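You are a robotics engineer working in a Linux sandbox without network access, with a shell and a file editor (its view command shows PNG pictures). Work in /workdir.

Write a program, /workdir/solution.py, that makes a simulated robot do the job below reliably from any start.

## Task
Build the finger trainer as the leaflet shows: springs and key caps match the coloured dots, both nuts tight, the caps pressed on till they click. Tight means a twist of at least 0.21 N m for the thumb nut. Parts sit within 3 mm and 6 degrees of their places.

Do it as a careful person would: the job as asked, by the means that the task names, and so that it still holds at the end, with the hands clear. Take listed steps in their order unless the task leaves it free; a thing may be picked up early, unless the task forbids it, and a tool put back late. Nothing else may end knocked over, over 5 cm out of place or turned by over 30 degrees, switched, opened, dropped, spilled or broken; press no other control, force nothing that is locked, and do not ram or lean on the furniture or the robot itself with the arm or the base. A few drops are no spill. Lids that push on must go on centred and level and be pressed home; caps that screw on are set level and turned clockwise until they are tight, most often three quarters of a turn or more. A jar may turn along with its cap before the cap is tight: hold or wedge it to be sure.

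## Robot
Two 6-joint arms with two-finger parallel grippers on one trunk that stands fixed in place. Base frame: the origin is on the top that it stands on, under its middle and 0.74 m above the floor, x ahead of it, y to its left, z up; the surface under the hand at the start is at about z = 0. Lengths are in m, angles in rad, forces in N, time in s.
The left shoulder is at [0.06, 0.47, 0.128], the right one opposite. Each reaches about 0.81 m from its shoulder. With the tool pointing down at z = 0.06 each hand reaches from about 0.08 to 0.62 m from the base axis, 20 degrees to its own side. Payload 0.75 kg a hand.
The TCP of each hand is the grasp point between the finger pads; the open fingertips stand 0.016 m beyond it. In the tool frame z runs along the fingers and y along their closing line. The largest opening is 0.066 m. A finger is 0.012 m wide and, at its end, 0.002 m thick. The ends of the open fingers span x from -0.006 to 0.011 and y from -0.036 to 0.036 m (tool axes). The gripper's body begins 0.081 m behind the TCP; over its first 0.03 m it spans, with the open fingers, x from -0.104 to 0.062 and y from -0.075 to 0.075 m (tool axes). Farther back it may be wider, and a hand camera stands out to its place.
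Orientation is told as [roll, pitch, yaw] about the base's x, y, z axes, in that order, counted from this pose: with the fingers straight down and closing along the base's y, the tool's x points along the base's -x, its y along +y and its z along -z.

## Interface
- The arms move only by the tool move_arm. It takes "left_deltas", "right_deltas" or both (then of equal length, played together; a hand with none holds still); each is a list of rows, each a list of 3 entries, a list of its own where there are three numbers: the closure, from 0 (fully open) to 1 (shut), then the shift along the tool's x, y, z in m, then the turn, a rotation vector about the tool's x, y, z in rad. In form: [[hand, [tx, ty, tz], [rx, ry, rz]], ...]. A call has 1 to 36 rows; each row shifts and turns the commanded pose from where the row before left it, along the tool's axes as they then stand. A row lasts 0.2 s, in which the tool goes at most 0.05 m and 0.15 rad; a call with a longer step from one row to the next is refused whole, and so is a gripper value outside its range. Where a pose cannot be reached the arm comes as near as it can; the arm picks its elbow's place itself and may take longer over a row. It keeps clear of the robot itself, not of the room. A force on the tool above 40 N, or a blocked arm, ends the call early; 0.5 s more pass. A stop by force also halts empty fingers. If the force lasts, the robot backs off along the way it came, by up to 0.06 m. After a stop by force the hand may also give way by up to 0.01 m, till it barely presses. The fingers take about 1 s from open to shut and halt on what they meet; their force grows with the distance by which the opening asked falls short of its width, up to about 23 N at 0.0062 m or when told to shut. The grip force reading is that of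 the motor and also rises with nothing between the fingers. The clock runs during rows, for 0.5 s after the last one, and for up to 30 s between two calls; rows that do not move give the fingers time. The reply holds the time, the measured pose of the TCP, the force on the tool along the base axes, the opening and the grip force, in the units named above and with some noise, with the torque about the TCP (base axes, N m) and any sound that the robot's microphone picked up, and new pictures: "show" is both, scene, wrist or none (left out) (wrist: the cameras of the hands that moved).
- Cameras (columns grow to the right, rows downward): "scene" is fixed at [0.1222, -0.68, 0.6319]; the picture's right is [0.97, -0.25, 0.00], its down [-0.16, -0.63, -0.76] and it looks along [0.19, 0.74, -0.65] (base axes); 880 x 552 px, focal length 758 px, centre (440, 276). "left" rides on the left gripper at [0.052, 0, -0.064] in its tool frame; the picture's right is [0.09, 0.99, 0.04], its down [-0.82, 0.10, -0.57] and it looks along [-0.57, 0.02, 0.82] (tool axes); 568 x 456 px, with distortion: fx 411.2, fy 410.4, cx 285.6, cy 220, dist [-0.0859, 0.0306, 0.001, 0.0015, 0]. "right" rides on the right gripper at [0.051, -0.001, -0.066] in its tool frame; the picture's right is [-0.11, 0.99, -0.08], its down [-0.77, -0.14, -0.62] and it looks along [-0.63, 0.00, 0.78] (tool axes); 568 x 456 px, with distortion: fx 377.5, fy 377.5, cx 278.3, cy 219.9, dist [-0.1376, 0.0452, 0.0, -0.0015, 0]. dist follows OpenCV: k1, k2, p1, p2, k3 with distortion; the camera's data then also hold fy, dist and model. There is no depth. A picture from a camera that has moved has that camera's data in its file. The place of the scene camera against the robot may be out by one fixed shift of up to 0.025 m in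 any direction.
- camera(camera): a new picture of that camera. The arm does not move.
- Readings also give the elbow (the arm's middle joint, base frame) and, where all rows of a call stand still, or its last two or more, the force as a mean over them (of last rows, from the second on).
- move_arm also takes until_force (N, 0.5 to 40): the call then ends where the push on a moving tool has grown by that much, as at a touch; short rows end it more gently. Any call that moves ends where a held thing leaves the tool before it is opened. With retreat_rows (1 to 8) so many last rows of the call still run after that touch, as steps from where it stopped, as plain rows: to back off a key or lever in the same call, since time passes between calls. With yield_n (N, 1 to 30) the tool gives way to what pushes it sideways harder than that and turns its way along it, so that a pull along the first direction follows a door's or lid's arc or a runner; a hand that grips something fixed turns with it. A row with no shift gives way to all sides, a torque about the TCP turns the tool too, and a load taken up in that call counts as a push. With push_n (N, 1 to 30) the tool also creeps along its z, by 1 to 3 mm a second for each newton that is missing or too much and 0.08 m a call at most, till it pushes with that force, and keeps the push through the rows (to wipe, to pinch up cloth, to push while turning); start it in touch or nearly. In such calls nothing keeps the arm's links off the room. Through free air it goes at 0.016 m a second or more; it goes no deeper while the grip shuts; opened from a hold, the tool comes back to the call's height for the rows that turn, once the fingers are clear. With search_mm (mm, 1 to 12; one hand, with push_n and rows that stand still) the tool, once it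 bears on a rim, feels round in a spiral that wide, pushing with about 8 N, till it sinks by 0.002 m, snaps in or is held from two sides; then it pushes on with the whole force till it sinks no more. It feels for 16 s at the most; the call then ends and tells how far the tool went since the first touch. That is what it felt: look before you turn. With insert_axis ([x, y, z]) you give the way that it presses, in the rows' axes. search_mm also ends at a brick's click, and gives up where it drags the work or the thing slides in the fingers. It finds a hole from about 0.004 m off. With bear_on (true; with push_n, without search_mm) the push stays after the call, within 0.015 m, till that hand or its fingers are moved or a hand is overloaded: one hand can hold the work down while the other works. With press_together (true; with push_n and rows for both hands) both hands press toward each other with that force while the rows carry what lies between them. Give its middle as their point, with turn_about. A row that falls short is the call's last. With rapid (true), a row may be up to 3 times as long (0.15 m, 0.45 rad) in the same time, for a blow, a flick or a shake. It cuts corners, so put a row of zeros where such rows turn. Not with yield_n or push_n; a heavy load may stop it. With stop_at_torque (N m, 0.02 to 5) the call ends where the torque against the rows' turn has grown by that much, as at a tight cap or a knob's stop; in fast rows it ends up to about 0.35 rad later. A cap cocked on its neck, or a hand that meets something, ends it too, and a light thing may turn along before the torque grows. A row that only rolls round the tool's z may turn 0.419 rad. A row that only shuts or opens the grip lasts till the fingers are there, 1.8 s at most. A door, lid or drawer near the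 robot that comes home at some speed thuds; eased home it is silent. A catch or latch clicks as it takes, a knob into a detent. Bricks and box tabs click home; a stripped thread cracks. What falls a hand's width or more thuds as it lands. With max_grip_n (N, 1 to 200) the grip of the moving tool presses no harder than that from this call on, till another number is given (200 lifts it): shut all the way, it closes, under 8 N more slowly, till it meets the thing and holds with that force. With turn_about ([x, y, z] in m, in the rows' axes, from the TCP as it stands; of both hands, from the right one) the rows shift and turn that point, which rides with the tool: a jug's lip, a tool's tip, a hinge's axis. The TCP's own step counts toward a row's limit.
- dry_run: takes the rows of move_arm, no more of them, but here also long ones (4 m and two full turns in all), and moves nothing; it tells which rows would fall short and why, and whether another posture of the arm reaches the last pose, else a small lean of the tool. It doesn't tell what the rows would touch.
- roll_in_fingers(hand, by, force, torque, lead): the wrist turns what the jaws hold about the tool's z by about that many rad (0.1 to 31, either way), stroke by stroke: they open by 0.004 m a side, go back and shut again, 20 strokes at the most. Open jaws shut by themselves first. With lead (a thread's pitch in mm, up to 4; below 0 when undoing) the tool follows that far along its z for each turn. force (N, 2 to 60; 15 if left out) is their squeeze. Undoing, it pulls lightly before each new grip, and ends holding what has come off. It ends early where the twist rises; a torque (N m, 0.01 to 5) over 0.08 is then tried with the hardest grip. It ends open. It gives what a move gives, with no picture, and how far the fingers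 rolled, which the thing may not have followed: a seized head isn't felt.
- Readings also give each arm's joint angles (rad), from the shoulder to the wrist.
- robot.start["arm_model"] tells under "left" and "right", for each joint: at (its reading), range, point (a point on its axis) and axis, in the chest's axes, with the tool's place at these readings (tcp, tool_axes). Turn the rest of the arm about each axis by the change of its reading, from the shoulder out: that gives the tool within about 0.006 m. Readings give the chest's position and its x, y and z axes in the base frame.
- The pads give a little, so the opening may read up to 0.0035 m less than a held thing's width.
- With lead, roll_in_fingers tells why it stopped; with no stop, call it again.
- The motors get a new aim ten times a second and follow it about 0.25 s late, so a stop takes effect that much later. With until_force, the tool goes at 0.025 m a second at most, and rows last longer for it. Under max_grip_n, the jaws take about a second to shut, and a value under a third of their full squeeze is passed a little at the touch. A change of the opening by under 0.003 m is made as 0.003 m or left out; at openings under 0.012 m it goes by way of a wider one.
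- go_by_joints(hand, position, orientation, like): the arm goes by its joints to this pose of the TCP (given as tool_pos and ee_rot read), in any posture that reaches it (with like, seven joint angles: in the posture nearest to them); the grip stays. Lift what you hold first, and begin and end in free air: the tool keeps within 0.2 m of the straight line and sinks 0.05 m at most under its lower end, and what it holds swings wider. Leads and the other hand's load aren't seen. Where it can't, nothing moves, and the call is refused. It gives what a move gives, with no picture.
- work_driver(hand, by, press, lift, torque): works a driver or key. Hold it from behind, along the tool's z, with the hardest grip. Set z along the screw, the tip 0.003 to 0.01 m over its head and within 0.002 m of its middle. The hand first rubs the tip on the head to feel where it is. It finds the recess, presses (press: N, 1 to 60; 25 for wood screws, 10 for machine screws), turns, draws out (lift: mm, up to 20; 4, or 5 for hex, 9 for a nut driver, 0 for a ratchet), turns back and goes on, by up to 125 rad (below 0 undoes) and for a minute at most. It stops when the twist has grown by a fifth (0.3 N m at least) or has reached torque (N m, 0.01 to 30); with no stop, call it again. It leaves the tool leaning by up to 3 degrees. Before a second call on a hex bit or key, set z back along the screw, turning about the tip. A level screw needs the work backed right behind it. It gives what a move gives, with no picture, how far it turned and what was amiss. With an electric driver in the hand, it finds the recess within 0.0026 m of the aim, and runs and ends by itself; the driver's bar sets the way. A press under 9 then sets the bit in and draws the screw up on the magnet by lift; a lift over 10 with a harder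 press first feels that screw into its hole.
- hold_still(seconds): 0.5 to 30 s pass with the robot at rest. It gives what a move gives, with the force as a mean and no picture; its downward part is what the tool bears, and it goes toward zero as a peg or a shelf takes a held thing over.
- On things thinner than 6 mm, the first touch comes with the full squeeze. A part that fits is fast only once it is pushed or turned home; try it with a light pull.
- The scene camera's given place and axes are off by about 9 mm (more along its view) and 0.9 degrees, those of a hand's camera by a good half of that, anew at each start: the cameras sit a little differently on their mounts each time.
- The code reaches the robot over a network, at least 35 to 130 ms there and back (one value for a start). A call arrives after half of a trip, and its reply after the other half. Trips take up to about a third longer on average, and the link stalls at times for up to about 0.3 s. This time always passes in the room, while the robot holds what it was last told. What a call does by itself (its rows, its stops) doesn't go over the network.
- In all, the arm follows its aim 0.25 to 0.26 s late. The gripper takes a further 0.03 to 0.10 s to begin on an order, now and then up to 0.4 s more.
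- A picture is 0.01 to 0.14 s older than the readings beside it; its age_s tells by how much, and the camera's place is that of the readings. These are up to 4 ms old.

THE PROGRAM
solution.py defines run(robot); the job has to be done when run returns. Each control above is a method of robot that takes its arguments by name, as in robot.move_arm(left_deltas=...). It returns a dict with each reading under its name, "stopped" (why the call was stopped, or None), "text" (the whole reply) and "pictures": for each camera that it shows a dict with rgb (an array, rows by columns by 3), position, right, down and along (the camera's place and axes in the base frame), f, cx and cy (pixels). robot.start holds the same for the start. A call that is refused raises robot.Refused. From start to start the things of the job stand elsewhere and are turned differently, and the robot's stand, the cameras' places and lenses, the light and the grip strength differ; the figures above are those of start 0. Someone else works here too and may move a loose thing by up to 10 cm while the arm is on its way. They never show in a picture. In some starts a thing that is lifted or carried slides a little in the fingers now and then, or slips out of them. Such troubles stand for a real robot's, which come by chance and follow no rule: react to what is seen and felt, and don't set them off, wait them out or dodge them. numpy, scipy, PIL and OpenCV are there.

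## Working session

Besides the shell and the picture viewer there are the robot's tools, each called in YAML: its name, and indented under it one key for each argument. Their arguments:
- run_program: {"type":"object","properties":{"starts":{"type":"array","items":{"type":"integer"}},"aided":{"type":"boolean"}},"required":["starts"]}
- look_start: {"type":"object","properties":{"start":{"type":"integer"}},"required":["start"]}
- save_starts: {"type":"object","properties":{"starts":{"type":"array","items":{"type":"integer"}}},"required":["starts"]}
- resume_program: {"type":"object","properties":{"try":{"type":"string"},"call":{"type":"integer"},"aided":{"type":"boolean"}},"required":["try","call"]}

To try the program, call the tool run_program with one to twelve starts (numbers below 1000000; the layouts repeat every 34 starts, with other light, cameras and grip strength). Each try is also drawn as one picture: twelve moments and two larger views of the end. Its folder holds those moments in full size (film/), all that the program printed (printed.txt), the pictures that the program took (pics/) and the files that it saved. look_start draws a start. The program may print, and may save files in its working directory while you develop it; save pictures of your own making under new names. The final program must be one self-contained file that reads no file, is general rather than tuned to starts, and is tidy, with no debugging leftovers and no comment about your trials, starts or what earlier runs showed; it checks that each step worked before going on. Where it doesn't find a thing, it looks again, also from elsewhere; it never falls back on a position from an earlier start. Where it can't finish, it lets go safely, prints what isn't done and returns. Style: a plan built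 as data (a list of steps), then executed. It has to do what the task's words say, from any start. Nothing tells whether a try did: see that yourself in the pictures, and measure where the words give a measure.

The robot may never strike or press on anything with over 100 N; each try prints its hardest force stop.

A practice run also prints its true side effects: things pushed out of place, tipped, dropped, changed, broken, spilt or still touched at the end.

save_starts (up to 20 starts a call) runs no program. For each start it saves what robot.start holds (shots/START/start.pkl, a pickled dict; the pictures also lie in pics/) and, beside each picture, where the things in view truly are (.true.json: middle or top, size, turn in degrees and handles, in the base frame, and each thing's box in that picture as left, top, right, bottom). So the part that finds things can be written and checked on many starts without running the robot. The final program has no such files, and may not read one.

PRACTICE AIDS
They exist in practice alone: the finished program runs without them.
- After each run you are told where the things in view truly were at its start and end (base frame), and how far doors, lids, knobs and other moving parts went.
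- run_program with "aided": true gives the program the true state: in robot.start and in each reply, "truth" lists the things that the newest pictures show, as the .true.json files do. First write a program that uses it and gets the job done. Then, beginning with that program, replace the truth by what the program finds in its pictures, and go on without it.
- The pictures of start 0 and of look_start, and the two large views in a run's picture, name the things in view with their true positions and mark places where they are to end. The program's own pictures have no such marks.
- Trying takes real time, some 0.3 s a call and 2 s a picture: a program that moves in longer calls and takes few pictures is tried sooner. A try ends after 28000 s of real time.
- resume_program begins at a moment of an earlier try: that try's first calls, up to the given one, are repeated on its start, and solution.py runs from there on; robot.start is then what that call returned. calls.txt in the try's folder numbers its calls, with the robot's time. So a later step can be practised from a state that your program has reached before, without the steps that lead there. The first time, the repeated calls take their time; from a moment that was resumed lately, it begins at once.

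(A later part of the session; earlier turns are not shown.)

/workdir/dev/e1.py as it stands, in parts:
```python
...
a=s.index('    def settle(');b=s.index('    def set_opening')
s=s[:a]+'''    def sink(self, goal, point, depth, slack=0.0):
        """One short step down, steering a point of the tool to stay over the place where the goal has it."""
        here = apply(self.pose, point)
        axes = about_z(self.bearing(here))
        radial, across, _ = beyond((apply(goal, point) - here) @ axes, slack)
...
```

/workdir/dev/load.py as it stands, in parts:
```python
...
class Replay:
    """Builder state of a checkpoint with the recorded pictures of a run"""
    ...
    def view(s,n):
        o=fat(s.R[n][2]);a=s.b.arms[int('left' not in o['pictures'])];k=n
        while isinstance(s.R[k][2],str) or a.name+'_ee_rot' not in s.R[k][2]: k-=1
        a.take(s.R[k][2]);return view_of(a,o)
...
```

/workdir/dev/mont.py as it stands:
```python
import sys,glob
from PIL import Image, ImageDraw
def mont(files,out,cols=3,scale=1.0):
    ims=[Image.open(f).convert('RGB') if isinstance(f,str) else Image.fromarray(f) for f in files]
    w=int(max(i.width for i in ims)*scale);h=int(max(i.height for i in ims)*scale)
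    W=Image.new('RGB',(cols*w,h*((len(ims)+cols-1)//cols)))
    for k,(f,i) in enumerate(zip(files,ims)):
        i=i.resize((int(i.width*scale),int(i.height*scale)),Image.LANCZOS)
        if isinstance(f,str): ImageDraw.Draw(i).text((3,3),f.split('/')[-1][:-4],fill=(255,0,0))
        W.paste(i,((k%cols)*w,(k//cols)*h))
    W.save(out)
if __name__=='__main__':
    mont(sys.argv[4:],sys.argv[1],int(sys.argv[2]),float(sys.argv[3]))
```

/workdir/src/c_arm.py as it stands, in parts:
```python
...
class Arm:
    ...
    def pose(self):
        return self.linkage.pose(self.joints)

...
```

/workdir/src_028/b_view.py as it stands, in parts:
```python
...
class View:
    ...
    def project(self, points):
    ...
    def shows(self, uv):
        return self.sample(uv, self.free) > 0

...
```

```bash
cd /workdir && cat src/f_world.py src/y_plan.py src/z_main.py
```

```text
# ------------------------------------------------------ a model of the table

COLOURS = ("black", "blue", "green", "red", "yellow")
HUES = {"red": 355, "yellow": 45, "green": 120, "blue": 220}
KIT = ([(kind, colour) for kind in ("spring", "cap") for colour in COLOURS]
       + [("plunger", "plain")] * 5 + [("spacer", "plain")] * 2 + [("nut", "yellow")] * 2 + [("plate", "plain")])
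LEAST_MERIT = {"spring": 0.45, "plunger": 0.42, "spacer": 0.42, "nut": 0.5, "cap": 0.58}
RACK_FLOOR = 3 * MM
STICKS = np.array([[-85, 70, 0], [85, 70, 0]]) * MM  # they carry the plate; in the rack's frame
LEVEL_SPREAD = [1e-4, 1e-4, 0.03, 4 * MM, 4 * MM, 0.05 * MM]
NEAR_SPREAD = [0.02] * 3 + [1 * MM] * 3
TOPPLED_SPREAD = [0.1, 0.1, 0.001, 2 * MM, 2 * MM, 2 * MM]


@dataclass(eq=False)
class Thing:
    kind: str
    shape: object
    pose: np.ndarray
    colour: str = "plain"
    merit: float = 1.0

    @property
    def middle(self):
        return apply(self.pose, self.shape.height / 2 * UP)

    @property
    def top(self):
        return apply(self.pose, self.shape.height * UP)[2]

    @property
    def toppled(self):
        return self.pose[2, 2] < 0.99

    @property
    def size(self):
        """The radius of a ball around the middle that holds it."""
        return np.hypot(self.shape.radius, self.shape.height / 2)

    def distance(self, points):
        return self.shape.distance(apply(invert(self.pose), points))


def colour_name(rgb, ground):
    """Names a colour that was seen against a ground of the given brightness."""
    hue, saturation, value = cv2.cvtColor(np.float32([[rgb]]), cv2.COLOR_RGB2HSV)[0, 0]
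    if saturation < 0.3:
        return "black" if value < 0.72 * ground else "plain"
    return min(HUES, key=lambda name: abs((HUES[name] - hue + 180) % 360 - 180))


def colours_at(points, views):
    """The median colour of the points, in each view that shows any."""
    seen = [view.sample(uv)[view.shows(uv)] for view in views for uv in [view.project(points)]]
    return [np.median(colours, 0) for colours in seen if len(colours)] or [np.zeros(3)]


def colour_of(thing, views):
    colours = []
    for view in views:
        rim = apply(thing.pose, thing.shape.outline(apply(invert(thing.pose), view.eye))[:, :3])
        colours += colours_at(rim + 0.13 * (thing.middle - rim), [view])
    ground = colours_at(circle(thing.middle, thing.size + 10 * MM)[:, :3], views)
    thing.hsv = cv2.cvtColor(np.float32([[np.median(colours, 0)]]), cv2.COLOR_RGB2HSV)[0, 0] / (1, 1, np.median(ground, 0).max())  # DEV
    return colour_name(np.median(colours, 0), np.median(ground, 0).max())


def best_views(views, point, count=6):
    return sorted((view for view in views if view.shows(view.project(point))),
                  key=lambda view: length(view.eye - point))[:count]


def resting(shape, rotation, floor):
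    """The pose of a round part that is turned so, has its middle over the origin and touches the floor."""
    z, r = shape.profile.T
    lowest = np.min((z - shape.height / 2) * rotation[2, 2] - r * length(rotation[2, :2]))
    return frame(rotation, (floor - lowest) * UP - rotation[:, 2] * shape.height / 2)


def level_spread(pose, yaw, shift):
    """The covariance, in the pose's own axes, of a thing that can only turn and shift on a level floor."""
    axes = np.kron(np.eye(2), pose[:3, :3])
    return axes.T @ np.diag(np.square([0.002, 0.002, yaw, shift, shift, 0.1 * MM])) @ axes


def standing_turns(kind):
    return [np.eye(3)] + [about_y(np.pi)] * (kind == "nut")


def lying_turns(kind, step):
    """The ways in which a part lies flat on a floor; a plunger rests on its collar and its pin."""
    return [about_z(yaw * DEG) @ about_y((103 if kind == "plunger" else 90) * DEG) for yaw in range(0, 360, step)]


def toppled_turns(kind):
    """The ways in which a part may lie, or lean on something, when it does not stand level."""
    turns = [(tilt, yaw) for tilt in (55, 67, 79, 91, 103) for yaw in range(0, 360, 10)]
    if kind != "plunger":
        turns = [(90, yaw) for yaw in range(0, 180, 10)]
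        turns += [(tilt, yaw) for tilt in (22, 45, 68) for yaw in range(0, 360, 15)]
    return [about_z(yaw * DEG) @ about_y(tilt * DEG) for tilt, yaw in turns]


def end_for_end(part):
    return part.pose @ frame(about_y(np.pi), part.shape.height * UP)


def top_shade(shape, pose, views):
    """How bright the middle of a part's top is against the rest of that end: low for a hole, None if unseen."""
    top = shape.height * UP
    shades = [np.sum(colours_at(apply(pose, circle(top, 0.15 * shape.radius)[:, :3]), [view]))
              / (np.sum(colours_at(apply(pose, circle(top, 0.55 * shape.radius)[:, :3]), [view])) + 1)
              for view in views if unit(apply(invert(pose), view.eye) - top)[2] > 0.3]
    return np.median(shades) if shades else None


def turn_cap_right(cap, views):
    """A cap's outline is much the same either way up; its hole tells which end is the foot."""
    top, foot = (top_shade(cap.shape, pose, views) or 0.62 for pose in (cap.pose, end_for_end(cap)))
    cap.shade = top, foot  # DEV
    if top < foot:
        cap.pose = end_for_end(cap)


def common_print(points, views):
    """For a grid of points, how much pattern the views have in common there: most if it lies on a printed face."""
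    uvs = [view.project(points) for view in views]
    shown = np.array([view.shows(uv) for view, uv in zip(views, uvs)])
    shades = [np.log(view.sample(uv).sum(2) + 30) for view, uv in zip(views, uvs)]
    patterns = shown * [shade - cv2.GaussianBlur(shade, (0, 0), 3) for shade in shades]
    return (patterns.sum(0) ** 2 - (patterns ** 2).sum(0)) / (shown.sum(0) ** 2 + 1)


class World:
    """Where things are: the mat, the rack, the leaflet, the base, the loose parts and those already mounted."""

    def __init__(self, base, scale):
        self.base, self.scale, self.shapes = base, scale, kit_shapes(scale)
        self.mat_top = base[2, 3] - self.shapes["base"].height
        self.table = self.mat_top - self.shapes["mat"].height
        self.mat, self.leaflet, self.holders = None, None, []
        self.loose, self.mounted, self.fast, self.letdowns = [], {}, set(), []

    @property
    def parts(self):
        return self.loose + list(self.mounted.values())

    def on_base(self, point):
        """A pose on the base, from a point of the drawing."""
        return self.base @ frame(None, self.scale * np.asarray(point))

    @property
    def plate_is_on(self):
        return any(part.kind == "plate" for part in self.mounted.values())

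    def outline(self, eye):
        """The base's outline, with the plate's once that is on."""
        plate = self.shapes["plate"].outline(eye) + np.pad(self.scale * PLATE_SEAT, (0, 4))
        return np.concatenate([base_outline(self.scale, eye)] + [plate] * self.plate_is_on)

    def dot_colours(self, views):
        """The colour of each dot, in the order of the pegs."""
        votes = collections.Counter()
        for (index, dot), view in itertools.product(enumerate(DOTS), views):
            inside, ring = (colours_at(apply(self.on_base(dot), circle(0, radius * self.scale)[:, :3]), [view])[0]
                            for radius in (2 * MM, 5.6 * MM))
            votes[index, colour_name(inside, ring.max())] += 1
        log('dots', dict(votes))  # DEV
        return max(itertools.permutations(COLOURS), key=lambda order: sum(votes[pair] for pair in enumerate(order)))

    def move_base(self, base):
        base = nudged(self.base, step_to(self.base, base) * (0, 0, 1, 1, 1, 0))
        for part in self.mounted.values():
            part.pose = base @ invert(self.base) @ part.pose
        self.base = base

    def solids(self, *but):
        fixed = {"base": [-BASE_THICKNESS * UP], "rest": [PALM_REST], "stud": STUDS, "peg": PEGS}
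        things = [Thing(kind, self.shapes[kind], self.on_base(point)) for kind in fixed for point in fixed[kind]]
        things += [self.mat, self.leaflet] + self.holders + self.parts
        return [thing for thing in things if thing and thing not in but]

    def hidden(self, *but):
        """A test for points that lie behind known things."""
        def test(points, eye):
            middle, reach = points.mean(0), np.ptp(points, axis=0).max() + 0.13
            near = [thing for thing in self.solids(*but) if thing.distance(middle) < reach]
            return behind(lambda way: np.min([np.ones(way.shape[:-1])] + [thing.distance(way) for thing in near], 0),
                          points, eye, 0.13)
        return test

    def edge_field(self, views):
        return EdgeField(views, (0.06, -0.43, self.table), (0.62, 0.43, self.table + 0.09))

    def is_taken(self, thing, *but):
        return any(other.distance(thing.middle) < 4 * MM for other in self.solids(*but))

    def candidates(self, edges, kind, poses, spread, count):
        """Things of a kind that the views seem to show, where nothing else is known to be."""
        shape, found = self.shapes[kind], []
        for _, pose in edges.search(shape.outline, poses, 8 * count):
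            thing = Thing(kind, shape, pose)
            views = best_views(edges.views, thing.middle) if isinstance(shape, Turned) else edges.views
            if len(found) < count and len(views) > 1 and (kind == "mat" or not self.is_taken(thing)):
                fit = fit_pose(shape.outline, pose, spread, views, (4, 3, 2, 2))
                thing.pose, thing.merit = fit.pose, fit.merit
                if isinstance(shape, Turned):
                    thing.colour = colour_of(thing, views)
                found.append(thing)
        return found

    def find_slab(self, edges, kind, floor, yaws):
        poses = [frame(about_z(yaw * DEG), floor * UP) for yaw in yaws]
        found = self.candidates(edges, kind, poses, LEVEL_SPREAD, 4)
        best = max(found, key=lambda thing: thing.merit, default=None)
        log('slab', kind, np.sort([t.merit for t in found])[::-1], best and best.middle * 1e3)  # DEV
        return best if best and best.merit > 0.25 else None

    def find_base_again(self, edges):
        poses = [frame(about_z(yaw * DEG) @ self.base[:3, :3], self.base[2, 3] * UP) for yaw in np.arange(-60, 61, 1.5)]
        guesses = [self.base] + [pose for _, pose in edges.search(self.outline, poses, 3)]
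        fit = max((fit_pose(self.outline, guess, LEVEL_SPREAD, best_views(edges.views, guess[:3, 3]))
                   for guess in guesses), key=lambda fit: fit.support)
        log('base again', step_to(self.base, fit.pose) * 1e3, fit.support)  # DEV
        if fit.support < 0.25:
            raise Trouble("the base is not to be seen")
        self.move_base(fit.pose)

    def is_still_there(self, thing, views):
        fit = fit_pose(thing.shape.outline, thing.pose, NEAR_SPREAD, best_views(views, thing.middle), (4, 3, 2, 2))
        return fit.merit > 0.7 * thing.merit

    def refit(self, part, views):
        """Finds from close views how a part lies, even if it has rolled; a fit that rests on a floor counts more."""
        shape, hidden, (x, y, _) = part.shape, self.hidden(part), part.middle
        tilts = [(axis, [-0.3, 0, 0.3]) for axis in (0, 1)]
        guesses = [guess for pose in (part.pose, end_for_end(part))
                   for guess in variations(pose, along(pose[:3, 2], part.middle), *tilts)]
        fits = [free := best_fit(shape.outline, guesses, TOPPLED_SPREAD, views, hidden)]
        edges = EdgeField(views, (x - 0.06, y - 0.06, self.table), (x + 0.06, y + 0.06, self.table + 0.06))
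        ways = standing_turns(part.kind), lying_turns(part.kind, 10)
        for floor, turns in itertools.product((self.table, self.mat_top), ways):
            poses = [resting(shape, rotation, floor) for rotation in turns]
            nearest = max(poses, key=lambda pose: pose[:3, 2] @ free.pose[:3, 2])
            guesses = [pose for _, pose in edges.search(shape.outline, poses, 5)]
            for pose in guesses + [shifted(nearest, replace(part, pose=free.pose).middle * (1, 1, 0))]:
                if not self.is_taken(replace(part, pose=pose), part):
                    fits.append(best_fit(shape.outline, [pose], level_spread(pose, 0.1, 2 * MM), views, hidden))
        return max(fits, key=lambda fit: fit.merit + 0.04 * (fit is not free))

    def centre_on_pin(self, seat, views):
        """The plungers have play in the plate, so a cap's seat is put where its plunger's pin is seen."""
        plunger = min((part for part in self.mounted.values() if part.kind == "plunger"),
                      key=lambda part: part.distance(self.on_base(seat.point)[:3, 3]))
        spread = [0.02, 0.02, 0.001, 0.7 * MM, 0.7 * MM, 0.4 * MM]
        fit = fit_pose(plunger.shape.outline, plunger.pose, spread, views, (5, 4, 3, 2, 2), self.hidden(plunger))
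        log('  pin', apply(invert(plunger.pose) @ fit.pose, plunger.shape.height * UP)[:2] * 1e3, round(fit.support, 2))  # DEV
        if fit.support > 0.3:
            seat.point[:2] = apply(invert(self.base) @ fit.pose, plunger.shape.height * UP)[:2] / self.scale

    def check_seat(self, seat, views):
        """Notes whether a seat holds its part, where the views leave no doubt."""
        part = self.mounted.get(seat) or Thing(seat.kind, self.shapes[seat.kind], self.on_base(seat.point), seat.colour)
        fit = fit_pose(part.shape.outline, part.pose, NEAR_SPREAD, views, (5, 4, 3, 2, 2), self.hidden(part))
        log('  seat', seat.kind, seat.colour, seat in self.mounted, step_to(part.pose, fit.pose) * 1e3, round(fit.support, 2), round(fit.weakest, 2), fit.points)  # DEV
        if seat in self.mounted and fit.points > 40 and fit.support < 0.25:
            del self.mounted[seat]
            self.fast.discard(seat)
        elif self.missing()[seat.kind, seat.colour] and fit.support > 0.45:
            self.mounted[seat] = part

    def find_leaflet(self, views):
        """The leaflet leans back on its stand, somewhere behind the mat."""
        shape, cell, found = self.shapes["leaflet"], 3 * MM, []
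        grid = lattice(np.arange(-0.35, 0.35, cell), np.arange(0, 0.13, cell), [0])[:, :, 0]
        views = [view for view in views if view.eye[0] > self.mat.middle[0]]
        for gap, yaw in itertools.product(np.arange(0, 0.07, cell), np.arange(177, 183.1, 1.5)):
            foot = self.mat.pose @ frame(about_z(yaw * DEG) @ about_x(60 * DEG), (0, -self.mat.shape.half[1] - gap, 0))
            score = common_print(apply(foot, grid), views).sum(1)
            score = ndimage.uniform_filter(score, int(2 * shape.half[0] / cell), mode="constant")
            found.append((score.max(), foot @ frame(None, (grid[score.argmax(), 0, 0], shape.half[1], -shape.height))))
        self.leaflet = Thing("leaflet", shape, max(found, key=lambda pair: pair[0])[1])
        log('leaflet', apply(invert(self.mat.pose) @ self.leaflet.pose, (0, -shape.half[1], shape.height)) * 1e3, max(found, key=lambda pair: pair[0])[0])  # DEV

    def find_furniture(self, edges):
        self.mat = self.find_slab(edges, "mat", self.table, np.arange(70, 110, 0.6))
        rack = self.find_slab(edges, "rack", self.mat_top, np.arange(70, 110, 1.2))
        if not (self.mat and rack):
            raise Trouble("the mat and its rack are not to be seen")
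        self.find_leaflet(edges.views)
        self.holders = [rack] + [Thing("stick", self.shapes["stick"], rack.pose @ frame(None, self.scale * stick))
                                 for stick in STICKS]

    def update(self, views):
        """Forgets what is no longer in its place, and looks for whatever is missing, the likelier ways first."""
        edges = self.edge_field(views)
        self.find_base_again(edges)
        if not self.holders:
            self.find_furniture(edges)
        self.loose = [part for part in self.loose if self.is_still_there(part, views)]
        for floor in (self.holders[-1].top, self.mat_top, self.table):
            if self.missing()["plate", "plain"]:
                plate = self.find_slab(edges, "plate", floor, np.arange(0, 360, 1.5))
                self.loose += [plate] if plate and plate.merit > 0.55 else []
        tops = [thing.top for thing in self.solids() if thing.kind in ("base", "plate", "rack")]
        for floors, standing in itertools.product(([self.table, self.mat_top], tops), (True, False)):
            self.find_round_parts(edges, floors, standing)

    def missing(self):
        known = [(part.kind, part.colour) for part in self.parts]
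        return collections.Counter(KIT) - collections.Counter(known)

    def letdowns_at(self, thing):
        """How often such a part was believed to be at that place, and then not got."""
        return sum(other.kind == thing.kind and length(other.middle - thing.middle) < 8 * MM for other in self.letdowns)

    def find_round_parts(self, edges, floors, standing):
        spread = [0.005, 0.005, 0.001, 2 * MM, 2 * MM, 0.3 * MM] if standing else TOPPLED_SPREAD
        found = []
        for kind in sorted({kind for kind, _ in self.missing()} - {"plate"}):
            turns = standing_turns(kind) if standing else toppled_turns(kind)
            between = [self.mat_top + RACK_FLOOR if standing else np.mean(floors)] * (kind == "plunger")
            for floor in floors + between:
                poses = [resting(self.shapes[kind], rotation, floor) for rotation in turns]
                found += self.candidates(edges, kind, poses, spread, 14)
        for thing in sorted(found, key=lambda thing: 0.15 * self.letdowns_at(thing) - thing.merit):
            wanted = self.missing()[thing.kind, thing.colour] and not self.is_taken(thing)
            if wanted and thing.merit > (LEAST_MERIT[thing.kind] if standing else 0.33):
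                self.loose.append(thing)
                if thing.kind == "cap":
                    turn_cap_right(thing, best_views(edges.views, thing.middle))
                log('found', thing.kind, thing.colour, thing.middle * 1e3, round(np.degrees(angle_between(thing.pose[:3, 2], UP))), round(thing.merit, 2))  # DEV
# ---------------------------------------------------------------- the plan

MOST_TRIES = 6


@dataclass(eq=False)
class Step:
    """One of the builder's actions, with the seats that it concerns."""
    action: str
    seats: tuple = ()
    tries: int = 0
    worked: bool = False

    def __str__(self):
        if len(self.seats) != 1:
            return self.action
        return f"{self.action} {self.seats[0].colour} {self.seats[0].kind}".replace("plain ", "")

    def is_done(self, world):
        """A part's step counts only while the part is believed to be in its seat."""
        if len(self.seats) != 1:
            return self.worked
        return self.seats[0] in (world.mounted if self.action == "mount" else world.fast)

    def attempt(self, builder):
        self.tries += 1
        log('STEP', self)  # DEV
        try:
            getattr(builder, self.action)(*self.seats)
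            self.worked = True
        except (Trouble, builder.robot.Refused) as trouble:
            print(f"{self}: {trouble}")
            log('TROUBLE', self, trouble)  # DEV
            self.worked = False
        checkpoint(builder)  # DEV
        return self.worked


def seats_for(colours):
    """All seats in the leaflet's order, given the colours of the dots."""
    return (*(Seat("spring", colour, peg) for colour, peg in zip(colours, PEGS)),
            *(Seat("plunger", "plain", peg + 20.8 * MM * UP) for peg in PEGS),
            *(Seat("spacer", "plain", stud) for stud in STUDS),
            Seat("plate", "plain", PLATE_SEAT),
            *(Seat("nut", "yellow", stud + (41 * MM + THREAD_LENGTH) * UP) for stud in STUDS),
            *(Seat("cap", colour, peg + 55.8 * MM * UP) for colour, peg in zip(colours, PEGS)))


def plan_for(seats):
    """Each part is mounted and made fast. All is looked over before and after the plate, after each nut, and last."""
    actions = {"plate": ["audit", "mount", "audit"], "nut": ["mount", "tighten", "audit"], "cap": ["mount", "click"]}
    plan = [Step(action, seats if action == "audit" else (seat,))
            for seat in seats for action in actions.get(seat.kind, ["mount"])]
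    return plan + [Step("audit", seats)]


def insist(builder, steps):
    """Takes the steps in turn, each up to three times; tells whether all worked."""
    return all(any(step.attempt(builder) for _ in range(3)) for step in steps)


def execute(builder, plan, recovery):
    """Always takes the first step that is not done, and recovers where it fails; gives the steps left undone."""
    while undone := [step for step in plan if not step.is_done(builder.world)]:
        if undone[0].tries == MOST_TRIES or not (undone[0].attempt(builder) or insist(builder, recovery)):
            break
    return undone


def run(robot):
    builder, undone = Builder(robot), ["the whole job"]
    if insist(builder, [Step("calibrate"), Step("survey")]):
        seats = seats_for(builder.colours)
        recovery = [Step("check_hand"), Step("audit", seats), Step("free_hand"), Step("survey")]
        undone = execute(builder, plan_for(seats), recovery)
    for action in ("check_hand", "free_hand", "withdraw"):
        insist(builder, [Step(action)])
    print("Not done: " + ", ".join(map(str, undone)) if undone else "The finger trainer is built.")
```

```bash
cd /workdir && cat dev/load.py; dev/lg 038_start109 0 400 | grep -n -i "SURVEY\|found cap\|TROUBLE" | head -30; grep -n "SURVEY\|found cap\|TROUBLE" runs/038_start109/printed.txt | head -30; ls runs/038_start109 | head -20
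```

```text
import glob,sys,pickle,time
sys.path.insert(0,'/workdir/dev')
QUIET=[False]
def log(*a):
    if not QUIET[0]: print(*a)
for _f in sorted(glob.glob('/workdir/src/[a-z]_*.py')): exec(compile(open(_f).read(),_f,'exec'))
from mont import mont
np.set_printoptions(suppress=True,linewidth=200,precision=2)
def fat(o):
    o=dict(o);o['pictures']={c:{**p,'rgb':cv2.imdecode(p['rgb'],1)} for c,p in o['pictures'].items()};return o
def rec(run): return pickle.load(open(f'/workdir/runs/{run}/rec.pkl','rb'))
class Fake:
    class Refused(Exception): pass
    def __init__(s,start): s.start=start;s.o=start
    def camera(s,camera): return s.o
def view_of(arm,o):
    arm.robot.o=o
    if arm.name+'_ee_rot' in o: arm.take(o)
    return arm.look()
import base64,zlib
_t=open('/workdir/dev/tail.py').read();_pk=pickle;_IMS=[];_REC=[0]
exec(_t[_t.index('def show('):_t.index('_run = run')])
class Replay:
    """Builder state of a checkpoint with the recorded pictures of a run"""
    def __init__(s,run,ck=None):
        s.R=rec(run);ck=ck or max(glob.glob(f'/workdir/runs/{run}/ck*.pkl'),key=lambda f:-int(f.split('ck')[-1][:-4]))
        s.b=restore(Fake(None),base64.b64encode(zlib.compress(open(ck if ck[0]=='/' else '/workdir/runs/'+ck,'rb').read())));s.w=s.b.world
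        s.w.shapes=kit_shapes(s.w.scale)
        for p in s.w.parts: p.shape=s.w.shapes[p.kind]
    def view(s,n):
        o=fat(s.R[n][2]);a=s.b.arms[int('left' not in o['pictures'])];k=n
        while isinstance(s.R[k][2],str) or a.name+'_ee_rot' not in s.R[k][2]: k-=1
        a.take(s.R[k][2]);return view_of(a,o)
def flush(cols=8):
    ims=[im for _,im in _IMS];cols=min(cols,len(ims))
    while len(ims)%cols: ims.append(ims[0]*0)
    cv2.imwrite('/workdir/view/a.png',np.vstack([np.hstack(ims[i:i+cols]) for i in range(0,len(ims),cols)])[...,::-1])
7:[26 80] STEP survey
13:[51 133] found cap red [451.02 -288.93 11.32] 0 0.88
14:[51 133] found cap green [224.06 -304.39 10.64] 0 0.87
20:[51 133] found cap blue [330.55 -313.22 10.75] 0 0.77
30:[51 133] found cap yellow [286.53 -364.19 13.21] 153 0.59
31:[51 133] SURVEY 1 missing {('cap', 'black'): 1}
37:[60 176] TROUBLE mount black spring the spring did not come between the fingers
59:[69 192] STEP survey
62:[94 246] SURVEY 2 missing {('cap', 'black'): 1}
calls.txt
ck1001.pkl
ck126.pkl
ck156.pkl
ck187.pkl
ck216.pkl
ck246.pkl
ck26.pkl
ck278.pkl
ck309.pkl
ck340.pkl
ck369.pkl
ck438.pkl
ck500.pkl
ck51.pkl
ck531.pkl
ck534.pkl
ck573.pkl
ck576.pkl
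ck60.pkl
```

```bash
cd /workdir && cat > dev/t60.py <<'E'
exec(open('/workdir/dev/load.py').read())
r=Replay('038_start109','038_start109/ck51.pkl')
p=np.array([0.361,-0.359,0.011])
vs=[]
for n in range(26,52):
    try:
        if isinstance(r.R[n][2],str) or not r.R[n][2]['pictures']: continue
        v=r.view(n)
    except Exception as e:
        print(n,e);continue
    uv=v.project(p);print(n,v.arm.name,v.eye*1e3,uv,v.shows(uv))
    if v.shows(uv): vs.append(v)
ims=[v.rgb for v in vs]
if ims: cv2.imwrite('/workdir/view/a.png',np.hstack(ims)[...,::-1].astype('uint8'))
E
python dev/t60.py; sed -n 1,82p src/b_view.py
```

```text
27 right [ 239.38 -309.58  252.88] [339.15  17.88] True
28 right [ 330.63 -310.6   250.09] [353.63 167.3 ] False
29 right [ 419.02 -310.05  250.31] [371.92 321.42] False
30 right [ 499.59 -310.08  253.14] [381.23 457.1 ] False
31 right [ 498.15 -180.32  256.08] [588.43 426.93] False
32 right [ 419.08 -180.08  250.71] [579.63 296.93] False
33 right [ 329.37 -180.22  252.25] [567.82 147.45] False
34 right [ 239.99 -179.8   251.69] [551.8    1.93] False
35 right [239.24 -51.83 254.45] [761.13 -16.26] False
36 right [330.11 -51.56 255.46] [777.68 129.59] False
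37 right [418.96 -50.92 254.37] [790.57 277.81] False
38 right [499.85 -50.84 255.85] [805.2 411.4] False
40 left [238.91 309.36 251.49] [806.83 183.56] False
41 left [329.5  309.26 245.22] [808.07 251.43] False
42 left [420.35 309.54 247.29] [799.27 325.42] False
43 left [499.75 310.03 251.16] [784.95 382.44] False
44 left [499.   181.22 253.65] [777.58 404.33] False
45 left [419.76 179.34 251.17] [797.14 335.92] False
46 left [329.66 180.72 252.29] [808.06 251.49] False
47 left [240.84 179.73 254.22] [805.08 166.1 ] False
48 left [238.87  49.04 252.58] [798.89 126.6 ] False
49 left [330.51  50.55 252.92] [808.52 237.97] False
50 left [419.55  51.41 254.26] [793.11 353.35] False
51 left [499.28  51.89 255.47] [761.34 444.08] False


# ---------------------------------------------------------------- pictures

# Sections through one finger: z, from x, to x, and how far its inner and outer faces lie behind the pad.
FINGER = np.array([[16, -2, 8.5, 0, 1.5], [-26, -20, 21, 2.5, 22], [-44, -28, 31, 4, 28], [-62, -22, 23, 4, 28]]) * MM


def finger_corners(opening, side):
    """Four corners for each section of a finger, in the tool's frame."""
    z, low, high = FINGER.T[:3]
    inner, outer = side * (opening / 2 + FINGER.T[3:])
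    return np.stack([np.c_[x, y, z] for x, y in ((low, inner), (high, inner), (high, outer), (low, outer))], 1)


class View:
    """A hand camera's picture with the pose from which it was taken."""

    def __init__(self, picture, pose, mount, opening):
        self.pixels = cv2.GaussianBlur(np.asarray(picture["rgb"], np.float32), (0, 0), 0.7)
        self.pose = pose
        self.focal = np.array([picture["f"], picture.get("fy", picture["f"])])
        self.centre = np.array([picture["cx"], picture["cy"]])
        self.distortion = np.asarray(picture.get("dist", np.zeros(5)), float)
        self.free = np.ones(self.pixels.shape[:2], np.uint8)
        for side in (-1, 1):
            corners = finger_corners(opening, side)[:3]
            outline = np.linspace(corners[:-1], corners[1:], 8).reshape(-1, 3)
            hull = cv2.convexHull(self.project(apply(pose @ invert(mount), outline)).astype(np.int32))
            cv2.fillConvexPoly(self.free, hull, 0)
        self.free = cv2.erode(self.free, np.ones((7, 7)), borderValue=0)

    @property
    def eye(self):
        return self.pose[:3, 3]

    def project(self, points):
        seen = (points - self.eye) @ self.pose[:3, :3]
        flat = seen[..., :2] / np.maximum(seen[..., 2], length(seen[..., :2]) / 1.6 + 1e-9)[..., None]
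        x, y = flat[..., 0], flat[..., 1]
        k1, k2, p1, p2, k3 = self.distortion
        r = x * x + y * y
        bulge = 1 + r * (k1 + r * (k2 + r * k3))
        bent = np.stack([x * bulge + 2 * p1 * x * y + p2 * (r + 2 * x * x),
                         y * bulge + 2 * p2 * x * y + p1 * (r + 2 * y * y)], -1)
        return bent * self.focal + self.centre

    def sample(self, uv, image=None):
        """Values of the picture, or of an image like it, at pixel positions."""
        image = self.pixels if image is None else image
        flat = uv.reshape(-1, 2).astype(np.float32)
        padded = np.resize(flat, (len(flat) // 512 + 1, 512, 2))
        values = cv2.remap(image, padded, None, cv2.INTER_LINEAR, borderMode=cv2.BORDER_REPLICATE)
        return values.reshape(-1, *image.shape[2:])[:len(flat)].reshape(uv.shape[:-1] + image.shape[2:])

    def shows(self, uv):
        return self.sample(uv, self.free) > 0

    def normals(self, points, tangents):
        """Pixel positions of edge points, and the directions that lead out of the shape there."""
        uv = self.project(points)
        way = unit(self.project(points + 1e-4 * tangents) - uv)
        return uv, np.stack([-way[..., 1], way[..., 0]], -1)

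    def find_edges(self, uv, normals, signs, reach):
        """Offsets to the nearest strong edges, and how clear each is: near 1 at best, 0 where there is none."""
        steps = np.arange(-reach - 1, reach + 1.01, 0.5)
        lines = uv[:, None] + normals[:, None] * steps[:, None]
        colours = self.sample(lines)
        drop = colours[:, :-2] - colours[:, 2:]
        strength = np.where(signs[:, None] == 0, length(drop), signs[:, None] * drop.sum(2) / np.sqrt(3))
        middle = strength[:, 1:-1]
        peaks = (middle >= strength[:, :-2]) & (middle > strength[:, 2:]) & (middle > 3.5) & self.shows(lines[:, 2:-2])
        merit = peaks * np.sqrt(np.abs(middle)) * np.exp(-0.5 * (steps[2:-2] / reach) ** 2)
        rows, best = np.arange(len(uv)), merit.argmax(1)
        before, top, after = (strength[rows, best + i] for i in range(3))
        found = peaks[rows, best]
        offsets = steps[best + 2] + 0.25 * (before - after) / np.minimum(before - 2 * top + after, -1e-6)
        edges, aside = uv + normals * (offsets * found)[:, None], normals[:, ::-1] * (1, -1)
        askew = length(self.sample(edges + aside) - self.sample(edges - aside))
        return offsets * found, found * top ** 2 / (top ** 2 + askew ** 2 + 30)
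Traceback (most recent call last):
  File "/workdir/dev/t60.py", line 13, in <module>
    ims=[v.rgb for v in vs]
         ^^^^^
AttributeError: 'View' object has no attribute 'rgb'
```

```bash
cd /workdir && cat > dev/t60.py <<'E'
exec(open('/workdir/dev/load.py').read())
r=Replay('038_start109','038_start109/ck51.pkl')
vs=[]
for n in range(26,52):
    if isinstance(r.R[n][2],str) or not r.R[n][2]['pictures']: continue
    vs.append(r.view(n))
xs=np.arange(0.12,0.6,0.02);ys=np.arange(0.43,-0.44,-0.01)
def cover(vs):
    for x in xs[::-1]:
        print('%.2f'%x,''.join(str(min(9,sum(int(v.shows(v.project(np.array([x,y,0.011])))) for v in vs))) for y in ys))
cover(vs)
print('     '+''.join('|' if round(y*100)%10==0 else ' ' for y in ys))
cv2.imwrite('/workdir/view/a.png',np.hstack([v.pixels for v in vs[:3]])[...,::-1].astype('uint8'))
import copy
for rows in [(0.34,0.2,0.06),(0.35,0.25,0.15,0.05),(0.31,0.22,0.13,0.04)]:
    ws=[]
    for side,v0 in ((-1,vs[1]),(1,vs[13])):
        for y in rows:
            for x in (0.24,0.33,0.42,0.5):
                v=copy.copy(v0);v.pose=v0.pose.copy();v.pose[:2,3]=x,y*side;ws.append(v)
    print(rows);cover(ws)
E
python dev/t60.py
```

```text
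0.58 111222222222233444445555555556655555555555555544444444444433333333322222222222221111111
0.56 223444444444444566666666655555545666665555555545555444443324444444433222222222221111111
0.54 212334444444443455666666554444454555555555555455555554455545555666544444444444421222222
0.52 111333333333333455655555544444454555565555666455556554445544444556433333333333421111111
0.50 111223333333333344555555665566665666777666777666677765555544445555433333333333321111111
0.48 111245555555555677888888777666667889998766666577877664444434555555433333333333321111111
0.46 223335555555555566888888777655566788888887777678888886665545666776444444444444311111111
0.44 112234544444444566777777666655666888898888777688889886655546666778544444444445521111111
0.42 111233444444444456677777877776778999999999988888899998776666667777644444444444431111111
0.40 111234445555566678999999998888899999999999999999999998777766677777644444444444431111111
0.38 223456666666666789999999999888999999999999999899999999777645667888655544444444421111111
0.36 112446666665555688999999888878899999999999999899999997766657777788654445555555521111122
0.34 112344555555555677899888777777899999999999988999899887665566666777644444444444431111111
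0.32 111234444444444466777777766666688889999888888888999987666666667777644444444444431111111
0.30 111234444444444456777777765555666899998877777778899886555545677777644444444444421111111
0.28 110124444444433345777777666445576777777776666656666664444443444555333333333333301111111
0.26 000232333333333355666555544434557766676666555566656553322223333445222222222223310000000
0.24 000111222222222223444444443333355555666555544555566654332233334444322222222222210000000
0.22 000012222222222223444444444333455556666655555555666664333333344444322222222222210000000
0.20 000112222222222223444444444433444455555554444345555554222212333333211111112222210000000
0.18 000112222222222233444444444444454555555555444444444444322222222222111111111111100000000
0.16 000112222221111123333333222223334444443333322333333333221122222222211111111111110000000
0.14 000011111111111112222222222222333333333333333333333333222222222222211111111111110000000
0.12 000011111111111112222222222222343333333333333222333333222122222222211111111111110000000
        |         |         |         |         |         |         |         |         |   
(0.34, 0.2, 0.06)
0.58 122222222222333444444444445533333344444455333333444444442222223333332222222222222211111
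0.56 344444444444445666666555555544444465555555433333544444443222224444443332222222222211111
0.54 234444444444444566666555555533444454445555444444544455554444445555544444444444443222222
0.52 124444333333333466665444444433444454445555444444544455443333334445653333333333344311111
0.50 123333333333333455556655555533444466566666444444665666553333334445553333333333333311111
0.48 234444444444445677777665555555666677766666555555666555443333334555553333333333333311111
0.46 235555555555555688888777666644666677777777666666777766554444445666654444444444443211111
0.44 235555444444445688887666655545666687778777666666877787554444446667874444444444455411111
0.42 134444444444444677777766665545666788788877666667887888654444456667775444444444444421111
0.40 134444444444555788888887778756778899999999777788999999864444556677775444444444444421111
0.38 356666666666667999999999888867888899999999877777899999875444445777876554444444444321111
0.36 356666666655557999999999877777888899999999877777888898665445557777764444455555554311111
0.34 245555555555556899888777776667887898889988777767877788654444456666775444444444444421111
0.32 234444444444445677777766666555667788788887666677887888754444556667775444444444444421111
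0.30 134444444444444677777665555545666677877777666666778777654444445677775444444444444421111
0.28 124444444444444577777666555554666666666666655555555555444333333444543333333333333211111
0.26 124444333333334577665444433345665565556555555544544454322222223334543222222222233210000
0.24 112222222222223344444433332233444555455544444445554555322222233334443222222222222210000
0.22 012222222222222344444443333223445555655554444455556555422222333344443222222222222210000
0.20 112222222222223344444444333333444445554444333333455544321111112333332111111122222210000
0.18 122222222222223444444444433344444455555444433333444443222111112222221111111111111100000
0.16 122222221111112333333322221123333444333322222223333333211111122222222111111111111110000
0.14 011111111111111222222222222112223333333332222233333333311111222222222111111111111110000
0.12 011111111111111222222222222212222223333333222222233333321111111222222111111111111110000
(0.35, 0.25, 0.15, 0.05)
0.58 222222333334444455555666666444455666644445566664444445555333333444433333333332222222222
0.56 444445666666666788887777777666555777766655466665554435555444443555544444333332222222222
0.54 344445666556666788876777777665455666666655566666665556666666666776566666666544444444432
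0.52 333333455555555567776666666555455666666655566666665555555555555566555555545543333332332
0.50 233333444445555566677777777556666777866776677786677666667555555555655555544443333332222
0.48 344444555667777788898988888778787899988877678887776655666555555566655555544443333332222
0.46 355556777668888999998999999887688899999988889999998776777777766677677776655544444332221
0.44 444445566677777889999999888777788999999988899999998888777777777788777777756654444442332
0.42 344444555567777788889999988777889999999998999999999899878777778877877777765554444443222
0.40 344444555568888899999999999888999999999999999999999999999777788878877777765554444443222
0.38 566667888899999999999999999999999999999999999999999998999888887788788888765544444443221
0.36 566666777899999999999999999999999999999999999999999999888888888887678888866544555553321
0.34 455555666789999999999999999889999999999999999999998899877777778877777777765554444443222
0.32 344444555667777788899999998778899999999999999999999999888777788877877777765554444443222
0.30 344444555567777788888988888777787899999988789999998877788777777778877777765554444443222
0.28 244444555557777788887998888877688788898877767778776664555655555455455555544433333332221
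0.26 333333344566666666677777666556677877777766676666665555333444444444344444433322222221110
0.24 122222222334444444455555544445556665666665666566666565434444445433444444432222222221000
0.22 122222222234444444445655554444576667666667666766666765454444455434444444432222222221000
0.20 122222222334444444455665555445566566655555545555555553333333333222233333321112222221000
0.18 222222222344444444456666555545666766665555565555444444333322222222222222211111111110000
0.16 222222211233333332234444433223445554433333444333333344322222223322222222221111111111000
0.14 111111111122222222223333332222344444333334444433333444332222233322222222221111111111000
0.12 111111111122222222223333333222333344433333334443333333333222222222222222221111111111000
(0.31, 0.22, 0.13, 0.04)
0.58 222222223333333445555555666666645666666645666666645555555534444444333333333222222222111
0.56 444444456666666678888888777777768777777767666666656555555545555555443333333222222222111
0.54 444334456666556678888778777777657666777767666777767666777767777876666666654444444432222
0.52 333323334555545556777767666666657666777767666777767655666656655776555544554333322332111
0.50 222223334444445556666668877777758878888868878888868867777756656666555544444333322222111
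0.48 222334445555667778888999998888989999999989998888878876666656766666555544444333322222111
0.46 444335567777668899999999999999879999999999999999999988888877877887776655554443322221111
0.44 333334455666667788999999999988889999999999999999999988988879977998777755665444422332111
0.42 222234445555567778888899999998899999999999999999999999998889988888777765555444432222111
0.40 222234445555567889999999999999999999999999999999999999999989998888777765555444432222111
0.38 444456678888899999999999999999999999999999999999999999999988998998887765554444432221111
0.36 333456677777899999999999999999999999999999999999999999999999988987888866654555533321222
0.34 222345556666789999999999999999999999999999999999999998998889987888777765555444432222111
0.32 222334445555667778888999999999999999999999999999999999999989988888777765555444432222111
0.30 222234445555567778888899998888889999999999999999999998888878998888777765555444432222111
0.28 222224445555557778888889999888889999999998888888887766666665655665555544443333322221111
0.26 111223333444556666777778777766679888988778777877667654544445543554444432332222210110000
0.24 000112222222334444444556655554567767776677767776677755554455544444444432222222210000000
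0.22 000012222222234444444456665555567787777777787777777775555555554444444432222222210000000
0.20 000112222222334444444556666555656777666655666566655654344433432233333321122222210000000
0.18 000122222222344444444566666655677777766666666655555544433333322222222211111111100000000
0.16 000122222221233333332344444442355555553344444443344443332233332222222221111111110000000
0.14 000011111111122222222233333333344444444444444444444443333333332222222221111111110000000
0.12 000011111111122222222233333333333444444433444444433443333322332222222221111111110000000
```

View /workdir/view/a.png

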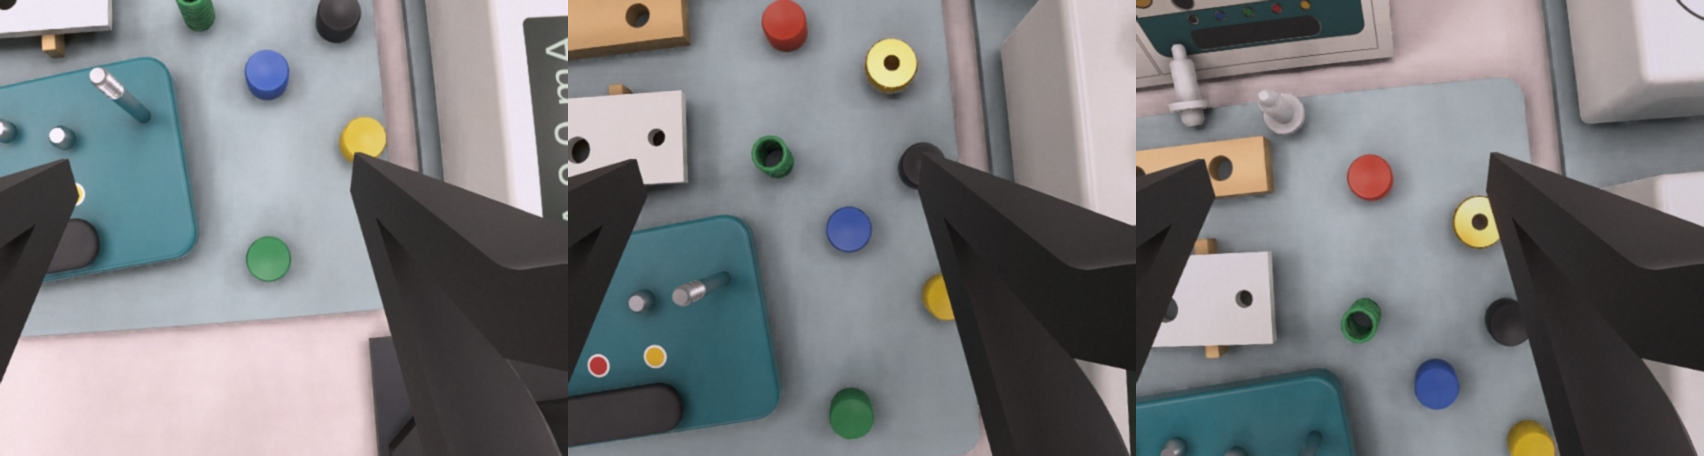

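```bash
cd /workdir && cat src/c_arm.py | grep -v '# DEV$'
```

```text
# -------------------------------------------------------------------- arms

DOWN = np.diag([-1.0, 1.0, -1.0])
WIDEST = 0.066
FRICTION_LAG = np.array([2, 19, 6, 2.5, 4, 3]) * 1e-3
SWING_PLAY = 1.1 * MM
LEAST_SPARE_REACH = 6 * MM  # with less, the elbow may turn over
REARMOST_WRIST = -25 * MM  # counted from the shoulder; farther back stands the trunk


class Stopped(Trouble):
    """The robot ended a move early."""


class Arm:
    """Moves one arm in true coordinates.

    The joints read with fixed offsets, which calibration finds. They also come to rest behind their
    command, by a lag for each direction that is learnt on the way and added to every command.
    """

    def __init__(self, robot, name):
        self.robot, self.name = robot, name
        self.given_linkage = Linkage(robot.start["arm_model"][name], np.array(robot.start["chest position"]))
        self.linkage = self.given_linkage
        self.side = np.sign(self.linkage.shoulder[1])
        self.offsets = np.zeros(6)
        self.lags = {1: -FRICTION_LAG, -1: FRICTION_LAG}
        self.ways = np.ones(6)
        self.closure, self.clicks, self.dead_ends = 0.0, 0, []
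        self.take(robot.start)
        self.given_mount = invert(self.read_pose) @ self.read_camera(robot.start["pictures"][name])
        self.mount = self.given_mount
        self.doubt_command()

    def take(self, reply):
        roll, pitch, yaw = reply[f"{self.name}_ee_rot"]
        self.read_pose = frame(about_z(yaw) @ about_y(pitch) @ about_x(roll) @ DOWN, reply[f"{self.name}_tool_pos"])
        self.read_joints = self.given_linkage.joints(self.read_pose)
        self.opening = reply[f"{self.name}_grip_width"]
        self.clicks += any(sound in str(reply.get("heard")) for sound in ("snap", "click"))
        self.reply = reply

    @staticmethod
    def read_camera(picture):
        u, _, v = np.linalg.svd(np.c_[picture["right"], picture["down"], picture["along"]])
        return frame(u @ v, picture["position"])

    @property
    def joints(self):
        return self.read_joints + self.offsets

    @property
    def pose(self):
        return self.linkage.pose(self.joints)

    def bearing(self, point):
        way = point - self.linkage.shoulder
        return np.arctan2(way[1], way[0])

    @property
    def limits(self):
        return np.clip([self.linkage.low + 0.06, self.linkage.high - 0.06] + self.offsets, -3.05, 3.05)

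    def reaches(self, poses, spare=0.01):
        q, (low, high) = self.linkage.joints(poses), self.limits
        return (np.all((q > low) & (q < high), -1) & (q[..., 4] > 0.3) & (np.abs(q[..., 3]) < 1.9)
                & (self.linkage.spare_reach(poses) > spare) & (self.linkage.wrist(poses)[..., 0] > REARMOST_WRIST))

    def joints_for(self, pose):
        """True joint positions for the pose; one that is too far away or too far back is first shifted level."""
        x, y, z = self.linkage.wrist(pose)
        spot = np.array([max(x, REARMOST_WRIST), y, 0])
        farthest = np.sqrt((self.linkage.upper + self.linkage.fore - LEAST_SPARE_REACH) ** 2 - z ** 2)
        q = self.linkage.joints(shifted(pose, unit(spot) * min(length(spot), farthest) - (x, y, 0)))
        return np.clip(q, *self.limits)

    def lag(self, q):
        sag = np.array([0, 0.004 + 0.028 * np.sin(q[1] + self.linkage.crook), 0.003, 0, 0.002, 0])
        return sag + np.where(self.ways > 0, self.lags[1], self.lags[-1])

    def command_for(self, q):
        return self.given_linkage.pose(q - self.offsets - self.lag(q))

    @property
    def aim(self):
        """The pose that the present command stands for."""
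        return self.linkage.pose(self.given_linkage.joints(self.command) + self.offsets + self.lag(self.joints))

    def send(self, commands, **options):
        """Plays commanded poses, a row or more for each."""
        rows, last = [], self.command
        for command in commands:
            step = step_to(last, command).round(9)
            most = 0.148 if np.delete(step, 2).any() else 0.41
            count = int(max(length(step[:3]) / most, length(step[3:]) / 0.049)) + 1
            for i in range(count):
                shift = step[3:] / count @ turn(step[:3] * i / count)
                rows.append([float(self.closure), shift.tolist(), (step[:3] / count).tolist()])
            last = command
        for first in range(0, len(rows), 36):
            wanted = options if first + 36 >= len(rows) else {**options, "show": "none"}
            self.take(self.robot.move_arm(**{f"{self.name}_deltas": rows[first:first + 36]}, **wanted))
            if self.reply["stopped"]:
                self.doubt_command()
                raise Stopped(self.reply["stopped"])
            if self.command_known and self.is_astray:
                self.doubt_command()
                self.dead_ends.append(self.pose)
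                raise Trouble("the arm did not follow")
        self.command = last

    @property
    def is_astray(self):
        """Whether a row fell short, or the elbow or the wrist has turned over."""
        elbow, _, wrist = self.reply[f"{self.name}_joint angles"][3:6]
        return "out of reach" in self.reply["text"] or elbow < self.linkage.crook or wrist < 0

    def doubt_command(self):
        """Once the robot has changed its commanded pose by itself, moves count from the reading."""
        self.command, self.command_known = self.read_pose, False

    def regain_command(self):
        """In free air, makes the robot's commanded pose the one that is reckoned here."""
        r, like = self.command[:3, :3] @ DOWN, np.zeros(7)
        like[JOINTS] = self.given_linkage.joints(self.command)
        like[::2] *= -self.side  # the left arm counts its swing and its rolls the other way round
        angles = [np.arctan2(r[2, 1], r[2, 2]), -np.arcsin(r[2, 0]), np.arctan2(r[1, 0], r[0, 0])]
        try:
            self.take(self.robot.go_by_joints(hand=self.name, position=self.command[:3, 3].tolist(),
                                              orientation=[float(angle) for angle in angles], like=like.tolist()))
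        except self.robot.Refused:
            return
        self.command_known = True

    def follow(self, path, free=True, rest=0, **options):
        """Goes through true joint positions. A free move also teaches the lags."""
        commands, last = [], self.linkage.joints(self.aim)
        for q in path:
            before = self.ways
            self.ways = np.where(np.abs(q - last) > 2e-4, np.sign(q - last), before)
            if not commands and np.any(self.ways[1:3] != before[1:3]):
                commands.append(self.command_for(last))
            commands.append(self.command_for(q))
            last = q
        self.send(commands + commands[-1:] * rest, **options)
        if free:
            for way, lag in self.lags.items():
                learnt = lag + 0.25 * (self.joints - last) * (self.ways == way)
                self.lags[way] = np.clip(learnt + way * FRICTION_LAG, -0.02, 0.02) - way * FRICTION_LAG

    def path(self, start, goal, stride):
        """Joint positions along a straight line, slower toward its ends."""
        q0, q1 = self.joints_for(start), self.joints_for(goal)
        turning = [self.linkage.pose(q0 + (q1 - q0) * share) for share in np.linspace(0, 1, 5)]
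        angle = sum(length(step_to(a, b)[:3]) for a, b in zip(turning, turning[1:]))
        origin, shift = turning[0][:3, 3], (turning[-1] - turning[0])[:3, 3]
        paces = np.r_[0.5, np.ones(int(max(length(shift) / stride, angle / 0.135))), 0.5]
        for share in np.cumsum(paces) / paces.sum():
            q = q0 + (q1 - q0) * share
            yield np.r_[self.joints_for(frame(self.linkage.pose(q)[:3, :3], origin + shift * share))[:5], q[5]]

    def go(self, *goals, stride=0.04, **options):
        self.follow([q for a, b in zip((self.aim, *goals), goals) for q in self.path(a, b, stride)], **options)

    def sink(self, goal, point, depth, slack=0.0):
        """One short step down, steering a point of the tool to stay over the place where the goal has it."""
        here = apply(self.pose, point)
        axes = about_z(self.bearing(here))
        radial, across, _ = beyond((apply(goal, point) - here) @ axes, slack)
        if np.hypot(radial, across) > 0.02:
            raise Trouble("the hand is far off its way")
        lead = np.sign(across) * (self.command - self.read_pose)[:3, 3] @ axes[:, 1]
        across += np.sign(beyond(across, 0.35 * MM)) * np.clip(SWING_PLAY - lead, 0, 2 * SWING_PLAY)
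        twist = beyond(self.pose[:3, :3] @ step_to(self.pose, goal)[:3], np.array([0.006, 0.006, 0.001]) + 5 * slack)
        pivot = apply(self.aim, point)
        change = frame(turn(twist * (0.3, 0.3, 0.8)), pivot + axes @ (0.7 * radial, 0.8 * across, -depth))
        self.send([self.command_for(self.joints_for(change @ shifted(self.aim, -pivot)))])

    def height_over(self, goal, point):
        return apply(self.pose, point)[2] - apply(goal, point)[2]

    @property
    def push(self):
        return self.reply[f"{self.name}_ft_force"][2]

    def lower(self, goal, point, height, step=2.2 * MM, slack=0.0, limit=np.inf):
        """Sinks to a height over the goal, or till the push reads more than the limit; gives the hardest push."""
        hardest = 0.0
        for _ in range(int((self.height_over(goal, point) - height) / step) + 8):
            rest = self.height_over(goal, point) - height
            if rest < 0.6 * MM or hardest > limit:
                break
            self.sink(goal, point, min(step, max(rest, 1.2 * MM)), slack)
            hardest = max(hardest, self.push)
        return hardest

    def feel_round(self):
        """Rubs what the hand holds over the ledge that it bears on, and follows it down once it sinks."""
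        with contextlib.suppress(Stopped):
            self.send([self.command] * 2, search_mm=2.5, push_n=6, insert_axis=(-UP @ self.pose[:3, :3]).tolist())
        self.doubt_command()

    def roll(self, angle, pace=0.4, rest=0, **options):
        """Turns the wrist alone; with the hand pointing down, a positive angle is clockwise."""
        angles = np.r_[np.linspace(0, angle, int(abs(angle) / pace) + 2)[1:], [angle] * rest]
        self.send([self.command @ frame(about_z(angle)) for angle in angles], **options)

    def press(self, depth):
        """Shifts the command down, so that the hand bears harder on what it touches."""
        self.send([shifted(self.command, -depth * UP)])

    @property
    def twist(self):
        return self.reply[f"{self.name}_moment"][2]

    def set_opening(self, opening, **options):
        self.closure = np.clip(1 - opening / WIDEST, 0, 1)
        self.send([self.command], **options)

    def look(self, *goals, **options):
        """Goes through the poses, if there are any, and takes a picture."""
        if goals:
            self.go(*goals, rest=1, show="wrist", **options)
        pictures = self.reply.get("pictures") if goals else None
        picture = (pictures or self.robot.camera(camera=self.name)["pictures"])[self.name]
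        read_joints = self.given_linkage.joints(self.read_camera(picture) @ invert(self.given_mount))
        view = View(picture, self.linkage.pose(read_joints + self.offsets) @ self.mount, self.mount, self.opening)
        view.arm, view.read_joints = self, read_joints
        return view

    def viewpoint(self, target, height, outward=0.0, sideways=0.0, spin=0.0, heading=None):
        """A tool pose from which the camera, that high above the target, has it in the middle of the picture.

        The line of sight leans toward the heading by outward, or by more if the arm is too short. Unless
        it is given, the heading is away from the shoulder. Without spin the camera rides behind the hand.
        """
        heading = self.bearing(target) if heading is None else heading
        for lean in np.arange(outward, 60 * DEG, 4 * DEG):
            axes = (about_z(heading) @ about_y(-lean) @ about_x(sideways)
                    @ about_z(spin + np.pi / 2) @ about_x(np.pi))
            pose = frame(axes, target + axes[:, 2] * height / axes[2, 2]) @ invert(self.mount)
            if self.linkage.spare_reach(pose) > 0.01:
                break
        return pose

    @property
    def home(self):
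        spot = np.array([0.26, 0.42 * self.side, 0.24])
        return frame(about_z(self.bearing(spot)) @ DOWN, spot)
```

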